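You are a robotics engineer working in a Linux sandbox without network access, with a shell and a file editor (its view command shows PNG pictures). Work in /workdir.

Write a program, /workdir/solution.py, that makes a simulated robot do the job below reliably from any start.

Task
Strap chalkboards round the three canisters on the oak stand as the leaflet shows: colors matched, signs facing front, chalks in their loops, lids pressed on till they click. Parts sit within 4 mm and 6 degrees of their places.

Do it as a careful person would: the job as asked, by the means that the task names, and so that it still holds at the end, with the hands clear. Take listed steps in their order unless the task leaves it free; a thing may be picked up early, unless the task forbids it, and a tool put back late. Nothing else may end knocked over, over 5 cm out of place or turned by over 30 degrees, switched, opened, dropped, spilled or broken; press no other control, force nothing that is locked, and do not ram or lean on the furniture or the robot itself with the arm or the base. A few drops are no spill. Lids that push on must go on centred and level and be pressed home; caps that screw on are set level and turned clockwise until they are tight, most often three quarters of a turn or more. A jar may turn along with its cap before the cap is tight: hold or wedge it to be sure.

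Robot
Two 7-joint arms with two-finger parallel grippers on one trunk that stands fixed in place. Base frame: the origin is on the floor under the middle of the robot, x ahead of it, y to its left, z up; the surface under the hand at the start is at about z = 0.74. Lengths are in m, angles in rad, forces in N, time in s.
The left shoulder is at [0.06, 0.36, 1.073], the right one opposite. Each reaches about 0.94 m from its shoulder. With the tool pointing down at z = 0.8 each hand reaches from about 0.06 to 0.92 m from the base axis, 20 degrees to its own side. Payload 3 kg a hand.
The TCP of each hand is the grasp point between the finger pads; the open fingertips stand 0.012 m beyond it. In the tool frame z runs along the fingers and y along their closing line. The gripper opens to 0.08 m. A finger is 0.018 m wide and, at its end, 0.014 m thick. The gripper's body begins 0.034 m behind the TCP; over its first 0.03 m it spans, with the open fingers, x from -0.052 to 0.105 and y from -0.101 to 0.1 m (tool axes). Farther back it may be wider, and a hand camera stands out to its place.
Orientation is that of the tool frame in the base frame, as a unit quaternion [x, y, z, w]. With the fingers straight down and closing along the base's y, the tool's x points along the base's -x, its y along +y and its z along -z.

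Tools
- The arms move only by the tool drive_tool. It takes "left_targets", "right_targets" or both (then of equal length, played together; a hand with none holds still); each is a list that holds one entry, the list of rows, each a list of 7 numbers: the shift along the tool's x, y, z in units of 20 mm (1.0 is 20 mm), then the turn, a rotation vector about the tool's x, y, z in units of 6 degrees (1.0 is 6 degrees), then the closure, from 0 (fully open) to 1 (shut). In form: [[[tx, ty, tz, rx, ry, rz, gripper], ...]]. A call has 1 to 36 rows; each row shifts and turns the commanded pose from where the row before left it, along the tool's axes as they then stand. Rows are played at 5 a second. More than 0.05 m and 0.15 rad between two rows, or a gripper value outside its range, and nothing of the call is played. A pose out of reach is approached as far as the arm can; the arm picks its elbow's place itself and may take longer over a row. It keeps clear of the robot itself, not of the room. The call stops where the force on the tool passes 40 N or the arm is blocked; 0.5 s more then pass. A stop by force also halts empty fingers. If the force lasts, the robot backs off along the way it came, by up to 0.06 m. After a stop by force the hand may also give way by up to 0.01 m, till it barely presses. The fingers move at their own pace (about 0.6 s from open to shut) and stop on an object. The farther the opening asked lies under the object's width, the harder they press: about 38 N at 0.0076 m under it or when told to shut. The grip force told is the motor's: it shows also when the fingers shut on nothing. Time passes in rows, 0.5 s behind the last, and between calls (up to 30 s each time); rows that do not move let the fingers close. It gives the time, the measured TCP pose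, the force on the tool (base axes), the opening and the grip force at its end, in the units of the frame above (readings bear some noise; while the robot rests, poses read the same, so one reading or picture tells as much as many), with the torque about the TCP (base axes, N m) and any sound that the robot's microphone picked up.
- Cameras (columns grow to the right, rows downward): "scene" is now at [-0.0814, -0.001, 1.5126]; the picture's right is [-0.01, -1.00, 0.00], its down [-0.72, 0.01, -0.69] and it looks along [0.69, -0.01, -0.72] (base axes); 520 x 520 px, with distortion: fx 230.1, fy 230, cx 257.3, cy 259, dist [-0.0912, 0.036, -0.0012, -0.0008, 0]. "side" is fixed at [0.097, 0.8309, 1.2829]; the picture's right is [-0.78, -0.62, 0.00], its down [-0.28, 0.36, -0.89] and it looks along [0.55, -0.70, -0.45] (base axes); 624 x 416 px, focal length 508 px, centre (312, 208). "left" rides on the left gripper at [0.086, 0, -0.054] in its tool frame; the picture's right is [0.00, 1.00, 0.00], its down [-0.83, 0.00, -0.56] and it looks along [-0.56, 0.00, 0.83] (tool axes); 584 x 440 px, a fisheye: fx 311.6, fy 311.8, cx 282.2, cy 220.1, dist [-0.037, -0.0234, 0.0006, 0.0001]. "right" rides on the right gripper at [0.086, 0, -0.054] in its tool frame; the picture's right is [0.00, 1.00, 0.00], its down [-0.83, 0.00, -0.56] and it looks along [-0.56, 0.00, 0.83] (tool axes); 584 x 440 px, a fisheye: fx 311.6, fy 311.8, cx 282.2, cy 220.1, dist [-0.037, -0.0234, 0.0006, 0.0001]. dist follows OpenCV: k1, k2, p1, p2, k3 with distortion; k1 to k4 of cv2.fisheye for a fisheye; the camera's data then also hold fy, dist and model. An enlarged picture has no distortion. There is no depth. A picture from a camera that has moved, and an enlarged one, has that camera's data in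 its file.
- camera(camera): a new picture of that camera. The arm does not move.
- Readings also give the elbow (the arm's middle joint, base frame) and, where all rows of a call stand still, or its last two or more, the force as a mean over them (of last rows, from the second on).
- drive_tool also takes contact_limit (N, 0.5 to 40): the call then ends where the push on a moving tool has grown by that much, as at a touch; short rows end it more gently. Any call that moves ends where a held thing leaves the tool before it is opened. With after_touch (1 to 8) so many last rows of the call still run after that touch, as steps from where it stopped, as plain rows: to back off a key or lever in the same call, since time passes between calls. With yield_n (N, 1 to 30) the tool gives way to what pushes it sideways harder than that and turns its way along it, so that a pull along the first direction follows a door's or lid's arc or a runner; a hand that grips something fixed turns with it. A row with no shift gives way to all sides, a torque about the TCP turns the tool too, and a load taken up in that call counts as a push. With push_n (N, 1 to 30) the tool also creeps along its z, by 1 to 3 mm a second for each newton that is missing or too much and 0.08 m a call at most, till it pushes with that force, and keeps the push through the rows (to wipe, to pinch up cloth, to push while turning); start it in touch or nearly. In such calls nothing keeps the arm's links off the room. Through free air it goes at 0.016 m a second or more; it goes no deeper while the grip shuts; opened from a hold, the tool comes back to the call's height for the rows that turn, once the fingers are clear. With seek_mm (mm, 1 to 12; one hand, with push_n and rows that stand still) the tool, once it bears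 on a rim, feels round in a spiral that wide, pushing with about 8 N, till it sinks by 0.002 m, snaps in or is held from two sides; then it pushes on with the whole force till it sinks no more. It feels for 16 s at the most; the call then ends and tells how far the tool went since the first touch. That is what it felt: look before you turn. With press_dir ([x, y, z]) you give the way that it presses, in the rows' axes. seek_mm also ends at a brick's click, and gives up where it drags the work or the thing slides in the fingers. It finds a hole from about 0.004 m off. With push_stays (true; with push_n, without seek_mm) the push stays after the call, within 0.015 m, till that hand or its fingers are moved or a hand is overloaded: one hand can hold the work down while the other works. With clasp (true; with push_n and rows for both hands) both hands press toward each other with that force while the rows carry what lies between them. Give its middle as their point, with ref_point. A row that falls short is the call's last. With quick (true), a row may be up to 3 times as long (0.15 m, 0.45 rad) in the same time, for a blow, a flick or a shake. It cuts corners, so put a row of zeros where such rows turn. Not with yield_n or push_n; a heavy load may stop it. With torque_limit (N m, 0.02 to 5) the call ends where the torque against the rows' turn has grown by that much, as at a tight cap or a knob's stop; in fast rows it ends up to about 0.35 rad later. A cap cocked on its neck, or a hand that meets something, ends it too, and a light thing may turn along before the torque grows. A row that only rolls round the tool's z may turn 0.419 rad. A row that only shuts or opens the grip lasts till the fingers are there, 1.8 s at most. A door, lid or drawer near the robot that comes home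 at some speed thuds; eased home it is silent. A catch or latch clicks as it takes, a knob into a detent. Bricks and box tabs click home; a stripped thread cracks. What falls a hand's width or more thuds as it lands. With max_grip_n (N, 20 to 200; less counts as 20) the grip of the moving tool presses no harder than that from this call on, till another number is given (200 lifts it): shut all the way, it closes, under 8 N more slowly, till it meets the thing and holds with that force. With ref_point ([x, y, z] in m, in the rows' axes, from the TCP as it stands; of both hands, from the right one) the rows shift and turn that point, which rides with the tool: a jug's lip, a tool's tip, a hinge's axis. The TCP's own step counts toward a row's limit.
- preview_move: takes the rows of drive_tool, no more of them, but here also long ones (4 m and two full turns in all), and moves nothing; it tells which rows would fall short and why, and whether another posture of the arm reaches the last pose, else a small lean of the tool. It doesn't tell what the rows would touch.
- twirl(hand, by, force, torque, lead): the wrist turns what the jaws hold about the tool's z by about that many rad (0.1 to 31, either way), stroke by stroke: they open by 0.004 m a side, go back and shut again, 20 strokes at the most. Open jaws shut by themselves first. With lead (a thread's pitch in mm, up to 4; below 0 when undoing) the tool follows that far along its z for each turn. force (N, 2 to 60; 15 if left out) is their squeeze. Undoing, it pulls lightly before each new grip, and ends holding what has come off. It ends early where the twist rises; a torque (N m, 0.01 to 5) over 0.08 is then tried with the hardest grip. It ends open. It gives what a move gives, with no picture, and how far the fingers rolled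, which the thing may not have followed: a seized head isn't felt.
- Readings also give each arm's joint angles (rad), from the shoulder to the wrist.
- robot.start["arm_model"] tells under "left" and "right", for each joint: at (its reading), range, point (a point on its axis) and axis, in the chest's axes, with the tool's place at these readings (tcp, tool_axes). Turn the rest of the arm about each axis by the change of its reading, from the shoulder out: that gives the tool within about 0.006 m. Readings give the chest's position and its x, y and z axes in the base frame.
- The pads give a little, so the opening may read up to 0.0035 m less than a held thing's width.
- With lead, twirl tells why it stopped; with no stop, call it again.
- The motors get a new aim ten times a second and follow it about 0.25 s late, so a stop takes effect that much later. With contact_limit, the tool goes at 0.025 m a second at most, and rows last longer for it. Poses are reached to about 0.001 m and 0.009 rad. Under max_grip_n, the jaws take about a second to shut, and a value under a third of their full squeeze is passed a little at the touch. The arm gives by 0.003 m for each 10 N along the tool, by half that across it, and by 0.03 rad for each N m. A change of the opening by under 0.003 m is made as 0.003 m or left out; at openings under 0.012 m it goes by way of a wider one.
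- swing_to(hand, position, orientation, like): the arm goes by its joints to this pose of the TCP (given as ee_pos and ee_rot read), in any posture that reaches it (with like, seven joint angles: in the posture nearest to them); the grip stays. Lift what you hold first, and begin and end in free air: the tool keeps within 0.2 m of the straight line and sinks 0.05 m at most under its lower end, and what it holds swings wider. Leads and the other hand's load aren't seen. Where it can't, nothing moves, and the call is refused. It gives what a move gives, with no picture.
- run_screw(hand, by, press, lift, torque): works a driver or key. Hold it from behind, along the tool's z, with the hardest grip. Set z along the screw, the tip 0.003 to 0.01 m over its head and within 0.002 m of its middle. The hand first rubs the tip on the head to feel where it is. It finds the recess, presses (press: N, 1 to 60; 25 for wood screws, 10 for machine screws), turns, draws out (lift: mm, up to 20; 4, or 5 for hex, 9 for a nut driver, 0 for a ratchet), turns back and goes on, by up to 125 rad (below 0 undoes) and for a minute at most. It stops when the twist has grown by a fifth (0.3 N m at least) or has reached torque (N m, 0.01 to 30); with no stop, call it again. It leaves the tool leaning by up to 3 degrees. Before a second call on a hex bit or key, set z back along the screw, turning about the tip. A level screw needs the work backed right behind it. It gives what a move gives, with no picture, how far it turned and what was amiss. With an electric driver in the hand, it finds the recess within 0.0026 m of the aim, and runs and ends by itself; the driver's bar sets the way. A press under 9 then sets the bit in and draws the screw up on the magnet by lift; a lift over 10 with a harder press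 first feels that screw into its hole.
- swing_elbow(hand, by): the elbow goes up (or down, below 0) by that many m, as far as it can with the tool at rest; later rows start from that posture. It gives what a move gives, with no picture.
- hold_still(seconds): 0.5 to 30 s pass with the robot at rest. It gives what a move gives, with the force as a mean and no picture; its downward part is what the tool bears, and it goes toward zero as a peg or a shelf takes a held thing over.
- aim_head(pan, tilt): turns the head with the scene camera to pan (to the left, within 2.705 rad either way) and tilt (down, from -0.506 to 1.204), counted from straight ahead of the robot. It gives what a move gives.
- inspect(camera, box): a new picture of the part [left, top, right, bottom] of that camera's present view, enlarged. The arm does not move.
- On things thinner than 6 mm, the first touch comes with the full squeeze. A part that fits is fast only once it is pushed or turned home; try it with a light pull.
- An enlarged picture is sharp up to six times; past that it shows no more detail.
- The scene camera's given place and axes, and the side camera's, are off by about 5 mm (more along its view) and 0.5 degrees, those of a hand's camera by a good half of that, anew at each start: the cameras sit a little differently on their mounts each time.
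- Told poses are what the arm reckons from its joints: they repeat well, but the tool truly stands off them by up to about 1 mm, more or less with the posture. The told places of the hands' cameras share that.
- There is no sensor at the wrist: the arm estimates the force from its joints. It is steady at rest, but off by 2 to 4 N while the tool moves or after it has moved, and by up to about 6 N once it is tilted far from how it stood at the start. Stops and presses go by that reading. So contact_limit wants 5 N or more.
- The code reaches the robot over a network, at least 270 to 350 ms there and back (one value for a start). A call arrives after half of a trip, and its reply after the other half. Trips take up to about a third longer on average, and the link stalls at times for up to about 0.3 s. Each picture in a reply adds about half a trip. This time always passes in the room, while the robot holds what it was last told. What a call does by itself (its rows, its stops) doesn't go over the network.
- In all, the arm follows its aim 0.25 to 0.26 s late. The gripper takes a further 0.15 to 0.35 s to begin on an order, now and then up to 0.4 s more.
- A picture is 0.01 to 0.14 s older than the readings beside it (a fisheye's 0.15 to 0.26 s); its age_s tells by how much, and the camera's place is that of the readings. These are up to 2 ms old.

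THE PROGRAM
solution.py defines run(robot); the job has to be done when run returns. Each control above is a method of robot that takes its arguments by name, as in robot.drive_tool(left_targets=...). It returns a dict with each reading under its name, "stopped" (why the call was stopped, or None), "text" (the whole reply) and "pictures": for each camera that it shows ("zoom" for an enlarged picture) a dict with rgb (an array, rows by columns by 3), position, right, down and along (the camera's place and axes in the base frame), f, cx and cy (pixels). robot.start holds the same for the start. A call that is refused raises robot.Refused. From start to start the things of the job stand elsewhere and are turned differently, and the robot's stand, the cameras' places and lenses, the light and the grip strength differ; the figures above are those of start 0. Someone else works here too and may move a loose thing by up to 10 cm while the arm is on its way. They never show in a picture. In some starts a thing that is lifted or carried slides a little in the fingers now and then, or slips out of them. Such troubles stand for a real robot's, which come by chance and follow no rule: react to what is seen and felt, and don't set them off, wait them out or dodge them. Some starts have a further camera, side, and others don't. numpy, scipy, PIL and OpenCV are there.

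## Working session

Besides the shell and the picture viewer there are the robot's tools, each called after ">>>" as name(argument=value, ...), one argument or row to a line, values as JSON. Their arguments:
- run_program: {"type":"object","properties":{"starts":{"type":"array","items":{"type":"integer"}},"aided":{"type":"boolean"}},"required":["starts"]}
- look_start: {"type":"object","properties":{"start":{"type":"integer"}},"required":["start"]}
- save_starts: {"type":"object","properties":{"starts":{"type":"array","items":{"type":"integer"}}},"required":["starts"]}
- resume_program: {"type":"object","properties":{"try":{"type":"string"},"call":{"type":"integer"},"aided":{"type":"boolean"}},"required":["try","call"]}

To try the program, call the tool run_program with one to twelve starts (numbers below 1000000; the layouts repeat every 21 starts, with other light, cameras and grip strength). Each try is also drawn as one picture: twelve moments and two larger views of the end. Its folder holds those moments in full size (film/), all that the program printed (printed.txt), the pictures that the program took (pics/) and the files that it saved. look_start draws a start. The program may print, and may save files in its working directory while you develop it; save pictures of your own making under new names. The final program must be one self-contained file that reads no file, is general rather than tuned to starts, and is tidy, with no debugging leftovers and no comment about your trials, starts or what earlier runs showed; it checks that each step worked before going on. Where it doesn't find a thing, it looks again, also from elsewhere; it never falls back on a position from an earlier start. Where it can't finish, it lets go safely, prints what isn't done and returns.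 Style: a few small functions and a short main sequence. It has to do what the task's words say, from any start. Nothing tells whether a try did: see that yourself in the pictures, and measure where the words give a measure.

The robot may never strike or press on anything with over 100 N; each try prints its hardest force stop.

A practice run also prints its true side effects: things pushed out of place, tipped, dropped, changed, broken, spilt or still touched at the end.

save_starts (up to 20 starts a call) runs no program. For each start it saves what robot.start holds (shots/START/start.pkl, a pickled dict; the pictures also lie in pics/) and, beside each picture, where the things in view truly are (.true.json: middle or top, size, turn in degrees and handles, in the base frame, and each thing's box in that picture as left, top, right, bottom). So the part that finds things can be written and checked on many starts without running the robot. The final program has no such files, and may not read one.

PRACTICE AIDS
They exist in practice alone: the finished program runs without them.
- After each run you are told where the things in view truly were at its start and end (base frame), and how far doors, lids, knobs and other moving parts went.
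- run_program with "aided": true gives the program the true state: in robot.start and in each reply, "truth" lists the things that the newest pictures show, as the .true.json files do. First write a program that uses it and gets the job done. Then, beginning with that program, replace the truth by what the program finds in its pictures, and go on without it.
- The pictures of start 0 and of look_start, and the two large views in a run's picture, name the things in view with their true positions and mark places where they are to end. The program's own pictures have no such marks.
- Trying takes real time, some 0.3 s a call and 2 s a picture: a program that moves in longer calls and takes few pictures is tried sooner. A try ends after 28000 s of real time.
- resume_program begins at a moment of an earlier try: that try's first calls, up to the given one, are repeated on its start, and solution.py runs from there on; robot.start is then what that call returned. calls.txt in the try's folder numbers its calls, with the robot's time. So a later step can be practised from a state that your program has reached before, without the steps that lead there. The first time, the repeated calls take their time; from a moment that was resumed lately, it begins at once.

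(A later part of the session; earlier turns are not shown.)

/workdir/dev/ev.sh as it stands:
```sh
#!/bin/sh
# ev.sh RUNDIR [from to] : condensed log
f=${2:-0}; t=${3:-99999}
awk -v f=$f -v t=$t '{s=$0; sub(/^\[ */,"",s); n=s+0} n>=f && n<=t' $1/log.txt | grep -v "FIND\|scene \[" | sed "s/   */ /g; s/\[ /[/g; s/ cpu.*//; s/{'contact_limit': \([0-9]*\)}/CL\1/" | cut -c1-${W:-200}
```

```bash
cd /workdir && W=175 dev/ev.sh runs/015_start1 516 537 | grep -v "TRUTH\|SURVEY\|fit#.*share 0.[0-4]" | sed -n '1p;9,24p'; echo; W=175 dev/ev.sh runs/015_start12 268 290 | grep -v "TRUTH\|SURVEY\|fit#.*share 0.[0-4]" | sed -n '1p;9,20p'; echo; W=175 dev/ev.sh runs/015_start1 12 58 | grep -v "TRUTH\|SURVEY\|fit#.*share 0.[0-4]\|drive . [0-9][0-9]* .*F.*xx" | grep "mount\|PRINT\|FIND\|\[5[4-7]" | tail -12
```

```text
[516 953.0] SWING left [739.1 297.1 975. ] [0.4 0.6 -0.3 1.4 -0.1 1.2 -1.1] [0.1 0. 0. 2.2 0. 0.9 -1.1] 
[524 969.9] drive l 26 [763.3 -79.1 898.7] F [-1.8 2.3 0.7] gap 22.0 [0.3 1. 0.4 1.1 -0.4 0.8 -3.1] 
[525 969.9] fit#497 lid (blue) left [525] share 0.82 moved [-2.41 -0.37 4.04 0.11 -0.2 0.02] at [763. -77.93 860.1 -0.47 -0.69 143.48]
[525 969.9] fit#498 lid (blue) left [525] share 0.83 moved [-1.4 -0.41 0.34 0.09 0.03 0.02] at [762.93 -77.89 859.93 -0.74 -0.57 143.47]
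[525 969.9] fit#499 lid (blue) left [525] share 0.84 moved [-0.36 -0.48 -3.38 0.04 0.15 0.01] at [762.86 -77.84 859.78 -0.88 -0.45 143.46]
[525 969.9] MEASURE_IN_HAND lid (blue) change [-3.49 -0.4 6.12 0.04 0.15 0.01]
[527 973.1] drive l 5 [763. -78.4 943.6] F [-0.5 1.4 -0.8] gap 22.0 
[528 979.3] drive l 26 [748.3 272.5 805.9] F [-1. 0.2 -0.7] gap 21.7 [0.4 0.9 -0.2 1.4 -0.1 1. -1. ] 
[529 979.3] fit#502 lid (blue) left [529] share 0.77 moved [-2.28 -0.43 9.68 0.32 -1.3 0.06] at [747.82 272.34 761.98 -0.96 -1.06 -70.2 ]
[529 979.3] fit#503 lid (blue) left [529] share 0.86 moved [-1.45 -0.41 6.03 0.29 -0.38 0.06] at [747.77 272.52 761.71 -0.37 -0.27 -70.21]
[529 979.3] MEASURE_IN_HAND lid (blue) change [-3.34 -0.46 11.72 0.29 -0.38 0.06]
[530 982.2] drive l 7 [739.3 295.7 786.4] F [-0.1 -0.3 -0.4] gap 21.7 CL7 
[531 983.3] drive l 1 [739.3 295.9 787.3] F [0.1 -0.1 -1.2] gap 21.7 CL7 
[532 984.4] drive l 1 [739.3 295.9 787.1] F [0.7 -0.4 -0.3] gap 21.7 CL7 
[533 985.5] drive l 1 [740.2 296.8 787. ] F [0.4 -0.2 -0.8] gap 21.7 CL7 
[534 987.0] drive l 3 [739.7 296.3 783.3] F [-0.4 -0.7 2.4] gap 21.7 CL6 
[534 987.0] LOWER True off [0.35 -0.22 0.02]

[270 527.1] PLAN_PART lid (blue) cost 2.9 left (24, 18) on canister (blue) goal [721.24 -147.04 832.68 0.5 -0.26 149.65]
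[278 543.6] drive l 6 [667.5 375.3 771.8] F [-2.2 0.1 0.8] gap 35.5 CL7 
[279 545.7] drive l 5 [667.4 375.3 771.7] F [-2.4 -0.1 0.8] gap 22.3 
[280 547.6] drive l 5 [667.3 375.9 817.1] F [-2. 1.2 0.7] gap 22.3 
[281 554.2] drive l 28 [699.6 -134.9 899.9] F [-2.8 -0.2 0.4] gap 22.3 [0.4 0.9 0.4 1.2 -0.6 0.8 -2.7] 
[282 554.2] fit#353 lid (blue) left [282] share 0.83 moved [0.67 0.02 0.91 -0.03 -0.72 -0.01] at [700.18 -135.12 866.9 1.57 -0.71 150.02]
[282 554.2] MEASURE_IN_HAND lid (blue) change [0.67 0.02 0.91 -0.03 -0.72 -0.01]
[284 557.5] drive l 5 [699.8 -134.5 944.6] F [-1.2 0.7 0.1] gap 22.3 
[285 564.1] drive l 28 [685.2 356.8 807.3] F [-2.3 -1.1 2.8] gap 22.3 [0.2 0.7 -0.2 1.7 -0.1 0.9 -0.7] 
[286 564.1] fit#355 lid (blue) left [286] share 0.87 moved [-0.26 0.15 1.18 0.14 -0.52 0.03] at [685.12 357.11 773.77 -0.19 -0.38 -48.42]
[286 564.1] MEASURE_IN_HAND lid (blue) change [-0.26 0.15 1.18 0.14 -0.52 0.03]
[287 567.3] drive l 8 [667.7 375.1 777.3] F [-0.8 -1.4 1.3] gap 22.3 CL7 
[288 568.8] drive l 3 [667.8 374.6 772. ] F [-1.8 -0.9 3.4] gap 22.3 CL6 

[17 53.3] drive l 10 [575.7 191. 898.2] F [0.7 1.2 -0.9] gap 80.0 [0.3 0.4 0. 2. -0. 1. 0. ] 
[23 61.7] drive l 10 [552.5 287.3 906.9] F [0.6 1.4 -1.5] gap 80.0 [0.2 0.1 -0. 2.5 -0.8 0.5 -0.1] 
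[26 65.5] mount left [-5.98 -1.24 -0.07 0.04 0.93 -1.58] share 0.20
[26 65.5] mount left [-7.04 -1.64 -0.35 -0.08 1.22 -2.09] share 0.22
[26 65.5] PRINT Setback: the left camera's pictures do not agree
[46 100.8] mount left [-1.14 -3.87 -5.61 -0.03 0.34 0.39] share 0.88
[46 100.8] mount left [-1.26 -4. -5.66 -0.07 0.38 0.39] share 0.88
[54 119.8] drive r 10 [803.7 -343.1 863. ] F [0. -0.2 1.6] gap 80.0 [-0.1 1.3 0. 0.5 0.2 1.6 0.7] 
[55 120.9] drive r 8 [802.4 -347.8 864.1] F [-0.2 1.6 1.6] gap 80.0 
[56 122.7] drive r 8 [802.1 -349.5 864.3] F [-0.2 0.8 1.6] gap 80.0 
[57 123.8] drive r 8 [801.5 -350.2 864.6] F [1.1 -0.9 1.4] gap 80.0 
[57 123.8] PRINT Setback: the right arm fell short
```

```bash
cd /workdir; wc -l src/*; ls dev runs | head -150
```

```text
  280 src/1_model.py
  194 src/2_vision.py
  116 src/3_arm.py
  130 src/4_plan.py
  218 src/5_find.py
  221 src/6_job.py
 1159 total
dev:
ba.py
ba1.py
ba2.py
ba3.py
ba4.py
ba5.py
build.sh
col.py
debug.py
dimmodels.py
dims.py
drop.py
drops.py
e1.py
e2.py
e3.py
e4.py
ev.sh
falltest.py
heads.py
headtest.py
layouts.py
leaf.py
lib.py
mk.sh
mounts.pkl
off.py
plantest.py
sheet.py
show.py
slips.sh
solution_run011_debug.py
solution_run012_debug.py
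src_run014
sub.py
sum.py
top.sh
yaws.py

runs:
002_start0
003_start0
004_start17
005_start0
006_start12
006_start6
007_start6
008_start12
008_start3
009_start12
009_start3
010_start12
010_start3
011_start12
011_start3
012_start0
012_start1
012_start13
012_start17
012_start2
012_start20
012_start4
012_start5
012_start6
012_start7
012_start8
012_start9
013_start17
014_start10
014_start11
014_start14
014_start15
014_start16
014_start17
014_start18
014_start19
014_start22
014_start3
014_start38
014_start5
015_start1
015_start12
015_start14
015_start15
015_start16
015_start17
015_start18
015_start2
015_start20
015_start4
015_start7
015_start9
016_start0
017_start0
```

```bash
cd /workdir; cat src/1_model.py src/2_vision.py
```

```text
"""Puts the canister set together as its leaflet shows.

Lengths are in mm, angles in degrees, and poses are 4x4 matrices. Every part is
modelled by boxes and cylinders; the same models serve to find the parts in
pictures, to measure them in the hand and to keep the hands off them. A part's
own frame has z up, -y toward the front of the finished set and x to its right.
"""
import re
from collections import namedtuple
from itertools import islice, product

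import cv2
import numpy as np
from scipy.spatial.transform import Rotation

GREEN, PINK, BLUE, WOOD, BIRCH, LEATHER, BRASS, YELLOW, BLACK, PALE, OTHER = range(11)
COLOUR_NAMES = {GREEN: "green", PINK: "pink", BLUE: "blue"}


# ---------------------------------------------------------------- poses

def shift(x=0.0, y=0.0, z=0.0):
    pose = np.eye(4)
    pose[:3, 3] = x, y, z
    return pose


def turn(x=0.0, y=0.0, z=0.0):
    pose = np.eye(4)
    pose[:3, :3] = Rotation.from_rotvec([x, y, z], degrees=True).as_matrix()
    return pose


def from_step(step):
    return shift(*step[:3]) @ turn(*step[3:])


def to_step(pose):
    """A pose as six numbers: its shift and its rotation vector."""
    return np.r_[pose[:3, 3], Rotation.from_matrix(pose[:3, :3]).as_rotvec(degrees=True)]


def carry(pose, points):
    return points @ pose[:3, :3].T + pose[:3, 3]


def unit(vectors):
    return vectors / (np.linalg.norm(vectors, axis=-1, keepdims=True) + 1e-12)


def bearing(vector):
    return np.degrees(np.arctan2(vector[1], vector[0]))


def distance(a, b):
    return np.linalg.norm(a[:3, 3] - b[:3, 3])


inverse = np.linalg.inv


# ---------------------------------------------------------------- solids

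Solid = namedtuple("Solid", "low high colour axis hole")


def box(x, y, z, colour=OTHER, hole=False):
    low, high = np.sort([x, y, z]).T.astype(float)
    return Solid(low, high, colour, None, hole)


def cylinder(radius, z, colour=OTHER, x=0, y=0, hole=False):
    return box((x - radius, x + radius), (y - radius, y + radius), z, colour, hole)._replace(axis=2)


def crossing(solid, origin, rays):
    """How far along each ray it enters and leaves a solid, and the axes of those faces."""
    a, b = (solid.low - origin) / rays, (solid.high - origin) / rays
    near, far = np.minimum(a, b), np.maximum(a, b)
    if solid.axis is not None:
        across = [0, 3 - solid.axis]
        start, way = (origin - (solid.low + solid.high) / 2)[..., across], rays[:, across]
        radius, square = (solid.high[0] - solid.low[0]) / 2, (way * way).sum(1)
        middle = -(start * way).sum(1) / square
        half = middle ** 2 - ((start * start).sum(-1) - radius ** 2) / square
        half = np.where(half > 0, np.sqrt(np.abs(half)), -1e6)
        near[:, across], far[:, across] = (middle - half)[:, None], (middle + half)[:, None]
    return near.max(1), far.min(1), near.argmax(1), far.argmin(1)


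def cast(solids, origin, rays):
    """The depth, colour and face axis of what each ray meets first."""
    rays = np.where(np.abs(rays) < 1e-7, 1e-7, rays)
    holes = [(s.colour, *crossing(s, origin, rays)) for s in solids if s.hole]
    depth, colours, faces = np.full(len(rays), np.inf), np.full(len(rays), OTHER), np.zeros(len(rays), int)
    for solid in (s for s in solids if not s.hole):
        enter, leave, face, _ = crossing(solid, origin, rays)
        colour = solid.colour
        for lining, start, end, _, wall in holes:
            within = (start - 1e-6 <= enter) & (enter < end)
            enter, face = np.where(within, end, enter), np.where(within, wall, face)
            colour = np.where(within, lining, colour)
        hit = (enter < leave - 1e-6) & (leave > 0) & (enter < depth)
        depth, colours, faces = np.where(hit, enter, depth), np.where(hit, colour, colours), np.where(hit, face, faces)
    return depth, colours, faces


def contours(solid, eye, spacing):
    """Points and tangents along a solid's edges and along its silhouette."""
    middle, half = (solid.low + solid.high) / 2, (solid.high - solid.low) / 2
    axes, lines = np.eye(3), []
    if solid.axis is None:
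        for a, b, c, i, j in [(a, (a + 1) % 3, (a + 2) % 3, i, j) for a, i, j in product(range(3), (-1, 1), (-1, 1))]:
            lines.append((middle + i * half[b] * axes[b] + j * half[c] * axes[c], a))
    else:
        axis, radius = axes[solid.axis], half[0]
        toward = (eye - middle) * (1 - axis)
        u, v = unit(toward), unit(np.cross(axis, toward))
        angles = np.linspace(0, 2 * np.pi, int(6.3 * radius / spacing) + 6, endpoint=False)[:, None]
        ring, tangents = np.cos(angles) * u + np.sin(angles) * v, np.cos(angles) * v - np.sin(angles) * u
        for end in (-1, 1):
            yield middle + end * half * axis + radius * ring, tangents
        cosine = radius / max(np.linalg.norm(toward), radius)
        lines = [(middle + radius * (cosine * u + side * np.sqrt(1 - cosine ** 2) * v), solid.axis) for side in (-1, 1)]
    for centre, a in lines:
        count = int(2 * half[a] / spacing + 0.6)
        along = np.linspace(-half[a], half[a], 2 * count + 1)[1::2, None]
        yield centre + along * axes[a], np.tile(axes[a], (count, 1))


def visible_edges(solids, eye, pixel, spacing, support=()):
    """The edge points seen from the eye, the directions across them and the colours on their two sides."""
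    points, tangents = map(np.concatenate, zip(*(c for s in solids for c in contours(s, eye, spacing))))
    sight = points - eye
    across = unit(np.cross(sight, tangents))
    offsets = np.array([-0.01, 0.01, -1.5 * pixel, 1.5 * pixel])[:, None, None]
    rays = unit(sight + offsets * across).reshape(-1, 3)
    depth, colour, face = (a.reshape(4, -1) for a in cast([*solids, *support], eye, rays))
    behind = depth[:2] - np.linalg.norm(sight, axis=1)
    seam = (colour[0] == colour[1]) & (face[0] == face[1]) & (behind.max(0) < 1.2)
    keep = (np.abs(behind.min(0)) < 1.2) & ~seam & (colour[:2] == colour[2:]).all(0)
    return points[keep], across[keep], colour[:2, keep].T


# ---------------------------------------------------------------- the parts

POCKETS = {GREEN: -116, PINK: 0, BLUE: 116}
BOARD_SCALES = {GREEN: 1.0, BLUE: 1.04, PINK: 1.076}


def stand_solids(_):
    return [box((-186, 186), (-60, 60), (0, 18), WOOD), box((-186, 186), (52.3, 60), (18, 35.5), WOOD),
            *(cylinder(41.4, (10, 18), WOOD, x, -4, hole=True) for x in POCKETS.values())]


def canister_solids(colour):
    return [cylinder(39.95, (0.7, 86.5), colour), cylinder(44, (51, 51.4), colour), cylinder(39.7, (86.5, 89.5), BLACK),
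            cylinder(37.1, (87.9, 89.5), BLACK, hole=True), cylinder(37.1, (3.3, 87.9), PALE, hole=True)]


def strap_solids(_):
    return [cylinder(44.2, (1.1, 18), LEATHER), cylinder(8.4, (0.4, 18), LEATHER, 52.6),
            box((-11.05, 11.05), (-52.6, -42.8), (0.2, 18.1), BRASS),
            cylinder(41, (0, 18), LEATHER, hole=True), cylinder(6.4, (2, 18), LEATHER, 52.6, hole=True),
            box((-8.3, 8.3), (-49.9, -46.05), (0, 18.1), BRASS, hole=True)]


def board_solids(colour):
    """The plate and the painted border are squares with round shoulders; the clip is on the back."""
    solids = [box((-6.5, 6.5), (1.8, 7.6), (0, 2.9), PALE), box((-6.5, 6.5), (6.5, 7.6), (-16.5, 0), PALE)]
    layers = [(29.4, 19.95, 11.8, (-1.8, 1.8), BLACK), (26.4, 16.5, 11.8, (-1.82, -1.8), colour),
              (23.3, 16.4, 8.9, (-1.84, -1.82), BLACK), (29.3, 19.95, 11.7, (1.8, 1.82), BIRCH)]
    for *sizes, y, paint in layers:
        side, corner, radius = np.multiply(sizes, BOARD_SCALES[colour])
        solids += [box((-x, x), y, (-z, z), paint) for x, z in ((side, corner), (corner, side))]
        for x, z in product((-corner, corner), repeat=2):
            solids.append(box((x - radius, x + radius), y, (z - radius, z + radius), paint)._replace(axis=1))
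    return solids


def lid_solids(colour):
    return [cylinder(35, (0, 7.1), WOOD), cylinder(40.4, (7.1, 14.3), WOOD), cylinder(11.9, (17, 35), colour)]


def chalk_solids(_):
    return [cylinder(5, (0, 61.4), YELLOW)]


def finger_solids(gap, travel=0):
    """The fingers at this gap, with the room that they sweep as it grows by travel."""
    inner, outer = gap / 2, (gap + travel) / 2
    return [solid for side in (-1, 1) for solid in (
        box((-9, 9), (side * inner, side * (outer + 13)), (-8, 12)),
        box((-10, 10), (side * (inner + 2), side * (outer + 24)), (-34, -8)))]


PALM = [box((-22, 22), (-101, 101), (-110, -35))]
FITTINGS = [box((-53, -22), (-17, 17), (-83, -45)), box((72, 106), (-14, 14), (-85, -48)), box((22, 72), (-7, 7), (-105, -68)),
            box((-42, 42), (-60, 60), (-150, -110))]
RACK = [box((-58, 58), (2.5, 4.5), (-60, -1)), box((-58, 58), (-32, 38), (-60, -40))]
HOLDER = [box((-24, 24), (-24, 24), (-5, 20))]
DOWN = turn(y=180)

Grasp = namedtuple("Grasp", "cost pose width")


def pinches(point, width, headings, cost=0, back=(0, 0), leans=(0, 10, 18, 26, 34, 42)):
    """Grasps from above at a point of a part. A hand that leans about its closing line reaches farther;
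    it then holds a little higher and farther back, to keep the fingers' corners clear."""
    return [Grasp(cost + (lean / 15) ** 2, shift(*np.add(point, min(abs(lean) / 7, 4) * np.array([*back, 0.75])))
                  @ turn(z=heading) @ DOWN @ turn(y=lean), width)
            for heading in headings for lean in sorted({*leans, *np.negative(leans)})]


def strap_grasps():
    """By the buckle or the loop, best with the camera over the ring; by the band only to move it on the table."""
    by_band = [grasp._replace(pose=turn(z=spot) @ grasp.pose) for spot in (30, 60, 90, 120, 150, 225, -30, -60)
               for grasp in pinches((0, 42.6, 14.5), 3.3, (0, 180), 4, leans=(0, 18, 32))]
    return [*pinches((0, -53, 14.5), 22.3, [-90], 0, (0, -1)), *pinches((0, -53, 14.5), 22.3, [90], 8, (0, -1)),
            *pinches((54.5, 0, 14.5), 16.8, [0], 1.5, (1, 0)), *pinches((54.5, 0, 14.5), 16.8, [180], 9, (1, 0)), *by_band]


# core, size: height and radius of the patch with the part's telling colour. grain: the step of a search.
# turns: the ways it may face, as seen from the camera; a round part has only one. entry: how deep it is slid
# into its place, and drop: how far it then sinks by itself. hover: where it is held, off that place, to be
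# measured. height, support: how high over the table and on what it waits.
Kind = namedtuple("Kind", "name solids colour core size grain turns grasps entry hover height support drop",
                  defaults=(0, (), 0))
STAND = Kind("stand", stand_solids, WOOD, 18, 50, 12, range(0, 360, 5),
             pinches((0, 56, 31), 8, (0, 180), leans=(0, 12)), 0, (0, 0, 25))
CANISTER = Kind("canister", canister_solids, None, 50, 55, 4, [0], pinches((0, 38.5, 82), 3, (0, 180)), 8, (0, 0, 30))
STRAP = Kind("strap", strap_solids, LEATHER, 9, 55, 4, range(0, 360, 10), strap_grasps(), 38, (0, 0, 58))
BOARD = Kind("chalkboard", board_solids, None, 0, 32, 3, range(-140, -39, 10), pinches((0, 0, 32), 3.6, (0, 180)),
             12, (0, -7, 40), 60, RACK, 4)
LID = Kind("lid", lid_solids, None, 27, 10, 4, [0], pinches((0, 0, 30), 24, [0]), 7, (25, 0, 35))
CHALK = Kind("chalk", chalk_solids, YELLOW, 45, 8, 2, [0], pinches((0, 0, 57), 10, [0]), 16, (0, 0, 38), 5, HOLDER)


class Part:
    """A part of the set. Its place is the pose seat in the frame of its host, and once placed it moves with that."""

    def __init__(self, kind, colour=None, host=None, seat=None):
        self.kind, self.host, self.seat = kind, host, seat
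        self.solids = kind.solids(colour)
        self.colour = colour if kind.colour is None else kind.colour
        self.name = f"{kind.name} ({COLOUR_NAMES[colour]})" if host else kind.name
        self.round = len(kind.turns) == 1
        self.local, self.taken_from, self.inserted, self.placed, self.failures = None, None, False, False, []
        corners = np.array([corner for solid in self.solids for corner in solid[:2]])
        self.middle, self.radius = (corners.min(0) + corners.max(0)) / 2, np.sort(np.ptp(corners, axis=0))[1:].mean() * 0.6

    def base(self):
        return self.host.pose if self.placed and self.host else np.eye(4)

    @property
    def pose(self):
        return None if self.local is None or self.base() is None else self.base() @ self.local

    @pose.setter
    def pose(self, pose):
        self.local = None if pose is None else inverse(self.base()) @ pose

    def mark(self, placed):
        pose, self.placed = self.pose, placed
        self.pose = pose

    def error(self):
        """The part's pose as seen from its place."""
        return inverse(self.host.pose @ self.seat) @ self.pose


def canister_set():
    """All parts, in the order of the leaflet."""
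    stand = Part(STAND)
    canisters = {c: Part(CANISTER, c, stand, shift(x, -4, 10)) for c, x in POCKETS.items()}
    straps = {c: Part(STRAP, c, canisters[c], shift(z=52)) for c in POCKETS}
    return [stand, *canisters.values(), *straps.values(),
            *(Part(BOARD, c, straps[c], shift(0, -55.2, 18.3)) for c in POCKETS),
            *(Part(LID, c, canisters[c], shift(z=83)) for c in POCKETS),
            *(Part(CHALK, c, straps[c], shift(52.6, 0, 2)) for c in POCKETS)]


# ---------------------------------------------------------------- pictures

# Hue, saturation and brightness of each colour, with the table top taken as white.
COLOUR_RANGES = {GREEN: (100, 175, 0.2, 2, 0.08, 9), PINK: (-40, 4, 0.22, 2, 0.15, 9), BLUE: (190, 245, 0.25, 2, 0.08, 9),
                 WOOD: (27, 43, 0.28, 0.72, 0.2, 9), LEATHER: (6, 28, 0.3, 2, 0.05, 0.9), BRASS: (33, 56, 0.58, 2, 0.1, 9),
                 YELLOW: (45, 72, 0.2, 0.58, 0.4, 9), BLACK: (-99, 400, -1, 0.5, -1, 0.4), PALE: (-99, 400, -1, 0.2, 0.3, 9),
                 BIRCH: (22, 52, 0.11, 0.33, 0.25, 9)}


def palest(rgb):
    """The colour of a picture's greyest quarter, which is the table top where enough of that shows."""
    pixels = rgb[::6, ::6].reshape(-1, 3).astype(np.float32)
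    greyness = pixels.min(1) / (pixels.max(1) + 20)
    return np.median(pixels[greyness >= np.quantile(greyness, 0.75)], 0)


def colour_maps(rgb, white):
    """For each colour, how well every pixel matches it, from 0 to 1."""
    light = np.clip(palest(rgb).mean() / white.mean(), 0.7, 1.3)
    channels = cv2.split(cv2.cvtColor(np.float32(rgb / (light * white)), cv2.COLOR_RGB2HSV))
    channels[0][channels[0] > 290] -= 360
    maps = np.ones((OTHER + 1, *rgb.shape[:2]), np.float32)
    for colour, limits in COLOUR_RANGES.items():
        for channel, low, high, soft in zip(channels, limits[::2], limits[1::2], (6, 0.12, 0.12)):
            maps[colour] *= np.clip(np.minimum(channel - low, high - channel) / soft + 0.5, 0, 1)
    maps[OTHER] = 0
    return maps


def camera_pose(picture):
    pose = shift(*np.multiply(picture["position"], 1000))
    pose[:3, :3] = Rotation.from_matrix(np.c_[picture["right"], picture["down"], picture["along"]]).as_matrix()
    return pose


class View:
    """An enlarged picture, which has no distortion, the camera that took it and the solids in front of it."""

    def __init__(self, picture, camera, foreground=()):
        self.told, self.camera, self.foreground = camera_pose(picture), camera, list(foreground)
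        self.focal, self.centre = picture["f"], np.array([picture["cx"], picture["cy"]])
        self.image = cv2.GaussianBlur(picture["rgb"].astype(np.float32), (0, 0), 1.0)
        self.colours = colour_maps(self.image, camera.white)

    @property
    def pose(self):
        return self.told @ self.camera.mount

    def project(self, points):
        seen = carry(inverse(self.pose), points)
        return self.centre + self.focal * seen[..., :2] / np.maximum(seen[..., 2:], 1)

    def shows(self, points):
        pixels = self.project(points)
        return ((pixels > 4) & (pixels < np.subtract(self.image.shape[1::-1], 5))).all(-1)

    def pixel_size(self, point):
        return max(carry(inverse(self.pose), point)[2], 30) / self.focal

    def read(self, maps, colours, pixels):
        """The values of the given colours' maps at these pixels, 0 outside the picture."""
        x, y = np.moveaxis(np.rint(pixels).astype(int), -1, 0)
        column, row = np.clip(x, 0, maps.shape[2] - 1), np.clip(y, 0, maps.shape[1] - 1)
        return maps[colours, row, column] * ((x == column) & (y == row))


Edges = namedtuple("Edges", "points across colours")
BEST_VIEW = 1 / 0.05 ** 2  # the most weight that one picture gets, since the models are not exact


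def hidden(points, eye, scene):
    """Which of the points the scene, a list of (solids, pose), hides from the eye."""
    blocked = np.zeros(len(points), bool)
    for solids, pose in scene:
        origin = carry(inverse(pose), eye)
        sight = carry(inverse(pose), points) - origin
        blocked |= cast(solids, origin, unit(sight))[0] < np.linalg.norm(sight, axis=1) - 2
    return blocked


def predict_edges(part, view, scene):
    """The part's edges that the view should show, in the part's frame."""
    eye, pixel = view.pose[:3, 3], view.pixel_size(part.pose[:3, 3])
    points, across, colours = visible_edges(part.solids, carry(inverse(part.pose), eye), pixel, max(0.7, 3 * pixel))
    sides = carry(part.pose, np.concatenate([points - 3 * pixel * across, points + 3 * pixel * across]))
    keep = (view.shows(sides) & ~hidden(sides, eye, scene)).reshape(2, -1).all(0)
    return Edges(points[keep], across[keep], colours[keep])


def measure_edges(view, points, across, colours, reach):
    """Looks across each edge: how many pixels off the picture has it, how sharp it is and how well its colours fit."""
    pixels = view.project(points)
    normals = view.project(points + across * carry(inverse(view.pose), points)[:, 2:] / view.focal) - pixels
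    steps = np.arange(-reach - 2, reach + 2.1, 0.5)
    path = (pixels[:, None] + steps[:, None] * normals[:, None]).astype(np.float32)
    profile = cv2.remap(view.image, path[..., 0], path[..., 1], cv2.INTER_CUBIC, borderMode=cv2.BORDER_REPLICATE)
    slope = np.linalg.norm(profile[:, 2:] - profile[:, :-2], axis=2)[:, 2:-2]
    before, here, after = slope[:, :-2], slope[:, 1:-1], slope[:, 2:]
    first, second = (view.read(view.colours, colours[:, [side]], path) for side in (0, 1))
    first, second = (np.where(colours[:, [side]] == OTHER, 1 - other, own)
                     for side, own, other in ((0, first, second), (1, second, first)))
    match = np.sqrt((0.1 + first[:, :-8]) * (0.1 + second[:, 8:])) / 1.1
    merit = np.sqrt(here) * match * np.exp(-(steps[4:-4] / reach) ** 2) * ((here >= before) & (here >= after))
    best = np.arange(len(points)), merit.argmax(1)
    bend = np.minimum(before[best] - 2 * here[best] + after[best], -1e-6)
    offset = steps[4:-4][best[1]] + np.clip(0.25 * (before[best] - after[best]) / bend, -0.25, 0.25)
    return offset, np.clip((here[best] - 1.5) / 8, 0, 1) * (merit[best] > 0), match[best]


def leverage(frame, points, across):
    """How far edges move across themselves for each unit of a step made in this frame."""
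    points, across = carry(inverse(frame), points), across @ frame[:3, :3]
    return np.c_[across, np.radians(np.cross(points, across))]


def fit(sightings, frame, slack, mount_slack=(0,) * 6, reach=8, by_colour=False):
    """Moves the parts, as one body, until their edges lie on those in the pictures.

    sightings lists (part, view, scene). slack holds the likely errors of the parts' pose in the given frame,
    mount_slack those of the camera on its mount. Gives the share of the expected edges that the pictures confirm;
    by_colour makes the edges of the part's telling colour count as much as all the others.
    """
    stiffness, moved = 1 / np.maximum(np.r_[slack, mount_slack], 1e-4) ** 2, np.zeros(12)
    for index, span in enumerate((reach, reach, (reach + 3) // 2, 4, 3, 3)):
        if index % 3 == 0:
            predicted = [predict_edges(*sighting) for sighting in sightings]
        measured = []
        for (part, view, _), edges in zip(sightings, predicted):
            if len(edges.points) < 8:
                continue
            points, across = carry(part.pose, edges.points), edges.across @ part.pose[:3, :3].T
            offset, sharpness, match = measure_edges(view, points, across, edges.colours, span)
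            scale = view.focal / carry(inverse(view.pose), points)[:, 2]
            rows = scale[:, None] * np.c_[leverage(frame, points, across), -leverage(view.pose, points, across)]
            weights = sharpness * np.sqrt(match) / 6
            found = (np.abs(offset) < np.maximum(0.45 * scale, 1.5)) & (sharpness > 0.1)
            measured.append((rows, offset, weights / max(weights @ scale ** 2 / BEST_VIEW, 1), found, match, edges.colours))
        if not measured:
            return 0.0
        rows, errors, weights, found, match, colours = map(np.concatenate, zip(*measured))
        step = np.zeros(12)
        for tolerance in np.maximum(span * np.array([0.5, 0.3, 0.2, 0.2]), 0.7):
            weighted = rows.T * weights / (1 + ((errors - rows @ step) / tolerance) ** 2)
            step = np.linalg.solve(weighted @ rows + np.diag(stiffness), weighted @ errors - stiffness * moved)
        moved += step
        for part in {sighting[0] for sighting in sightings}:
            part.pose = frame @ from_step(step[:6]) @ inverse(frame) @ part.pose
        camera = sightings[0][1].camera
        camera.mount = camera.mount @ from_step(step[6:])
    outline = colours[:, 0] != colours[:, 1]
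    share = (found * np.where(match > 0.5, 1, 0.5))[outline].sum() / max(outline.sum(), 30)
    telling = outline & (colours == part.colour).any(1)
    return np.sqrt(share * (found & (match > 0.5))[telling].sum() / max(telling.sum(), 1)) if by_colour else share


def coloured(view, colours, size, points):
    """Which of the points show one of these colours within size of them."""
    if not view.shows(points).any():
        return np.zeros(len(points), bool)
    width = int(2 * size / view.pixel_size(points[view.shows(points)].mean(0))) + 1
    patches = cv2.blur(view.colours[colours].max(0), (width, width))[None]
    return view.shows(points) & (view.read(patches, 0, view.project(points)) > 0.06)


def search(part, view, spots, attitudes, grain, support=()):
    """Scores the part by the colours along its edges, at every spot and in every attitude, which is given in a frame
    on the spot whose x points away from the camera. Gives the best few poses with their scores."""
    if not len(spots):
        return []
    eye, pixel = view.pose[:3, 3], view.pixel_size(spots.mean(0))
    maps = np.array([cv2.blur(m, (int(grain / pixel) | 1,) * 2) for m in view.colours])
    away = unit((spots - eye) * [1, 1, 0])
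    axes = np.stack([away, np.cross([0, 0, 1], away), np.tile([0, 0, 1], (len(spots), 1))], 1)
    typical_eye = np.median(np.einsum("sij,sj->si", axes, eye - spots), 0)
    scores = []
    for attitude in attitudes:
        points, across, colours = visible_edges(part.solids, carry(inverse(attitude), typical_eye), 0.1, grain, support)
        use = np.flatnonzero(colours[:, 0] != colours[:, 1])
        weight, use = len(use) / (len(use) + 20), use[::len(use) // 100 + 1]
        a, b = (view.project(spots[:, None] + carry(attitude, (points + side * grain / 2 * across)[use]) @ axes)
                for side in (-1, 1))
        contrast = [view.read(maps, colours[use, 0], a) - view.read(maps, colours[use, 0], b),
                    view.read(maps, colours[use, 1], b) - view.read(maps, colours[use, 1], a)]
        painted = set(colours[use].ravel()) - {OTHER}
        scores.append(weight * np.mean([np.hstack(contrast)[:, colours[use].T.ravel() == c].mean(1) for c in painted], 0))
    scores, best = np.array(scores), []
    while len(best) < 6 and scores.max() > 0.06:
        k, i = np.unravel_index(scores.argmax(), scores.shape)
        best.append((scores[k, i], shift(*spots[i]) @ turn(z=bearing(away[i])) @ attitudes[k]))
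        alike = [np.trace(attitude[:3, :3] @ attitudes[k][:3, :3].T) > -0.4 for attitude in attitudes]
        scores[np.ix_(alike, np.linalg.norm(spots - spots[i], axis=1) < 25)] = 0
    return best
```

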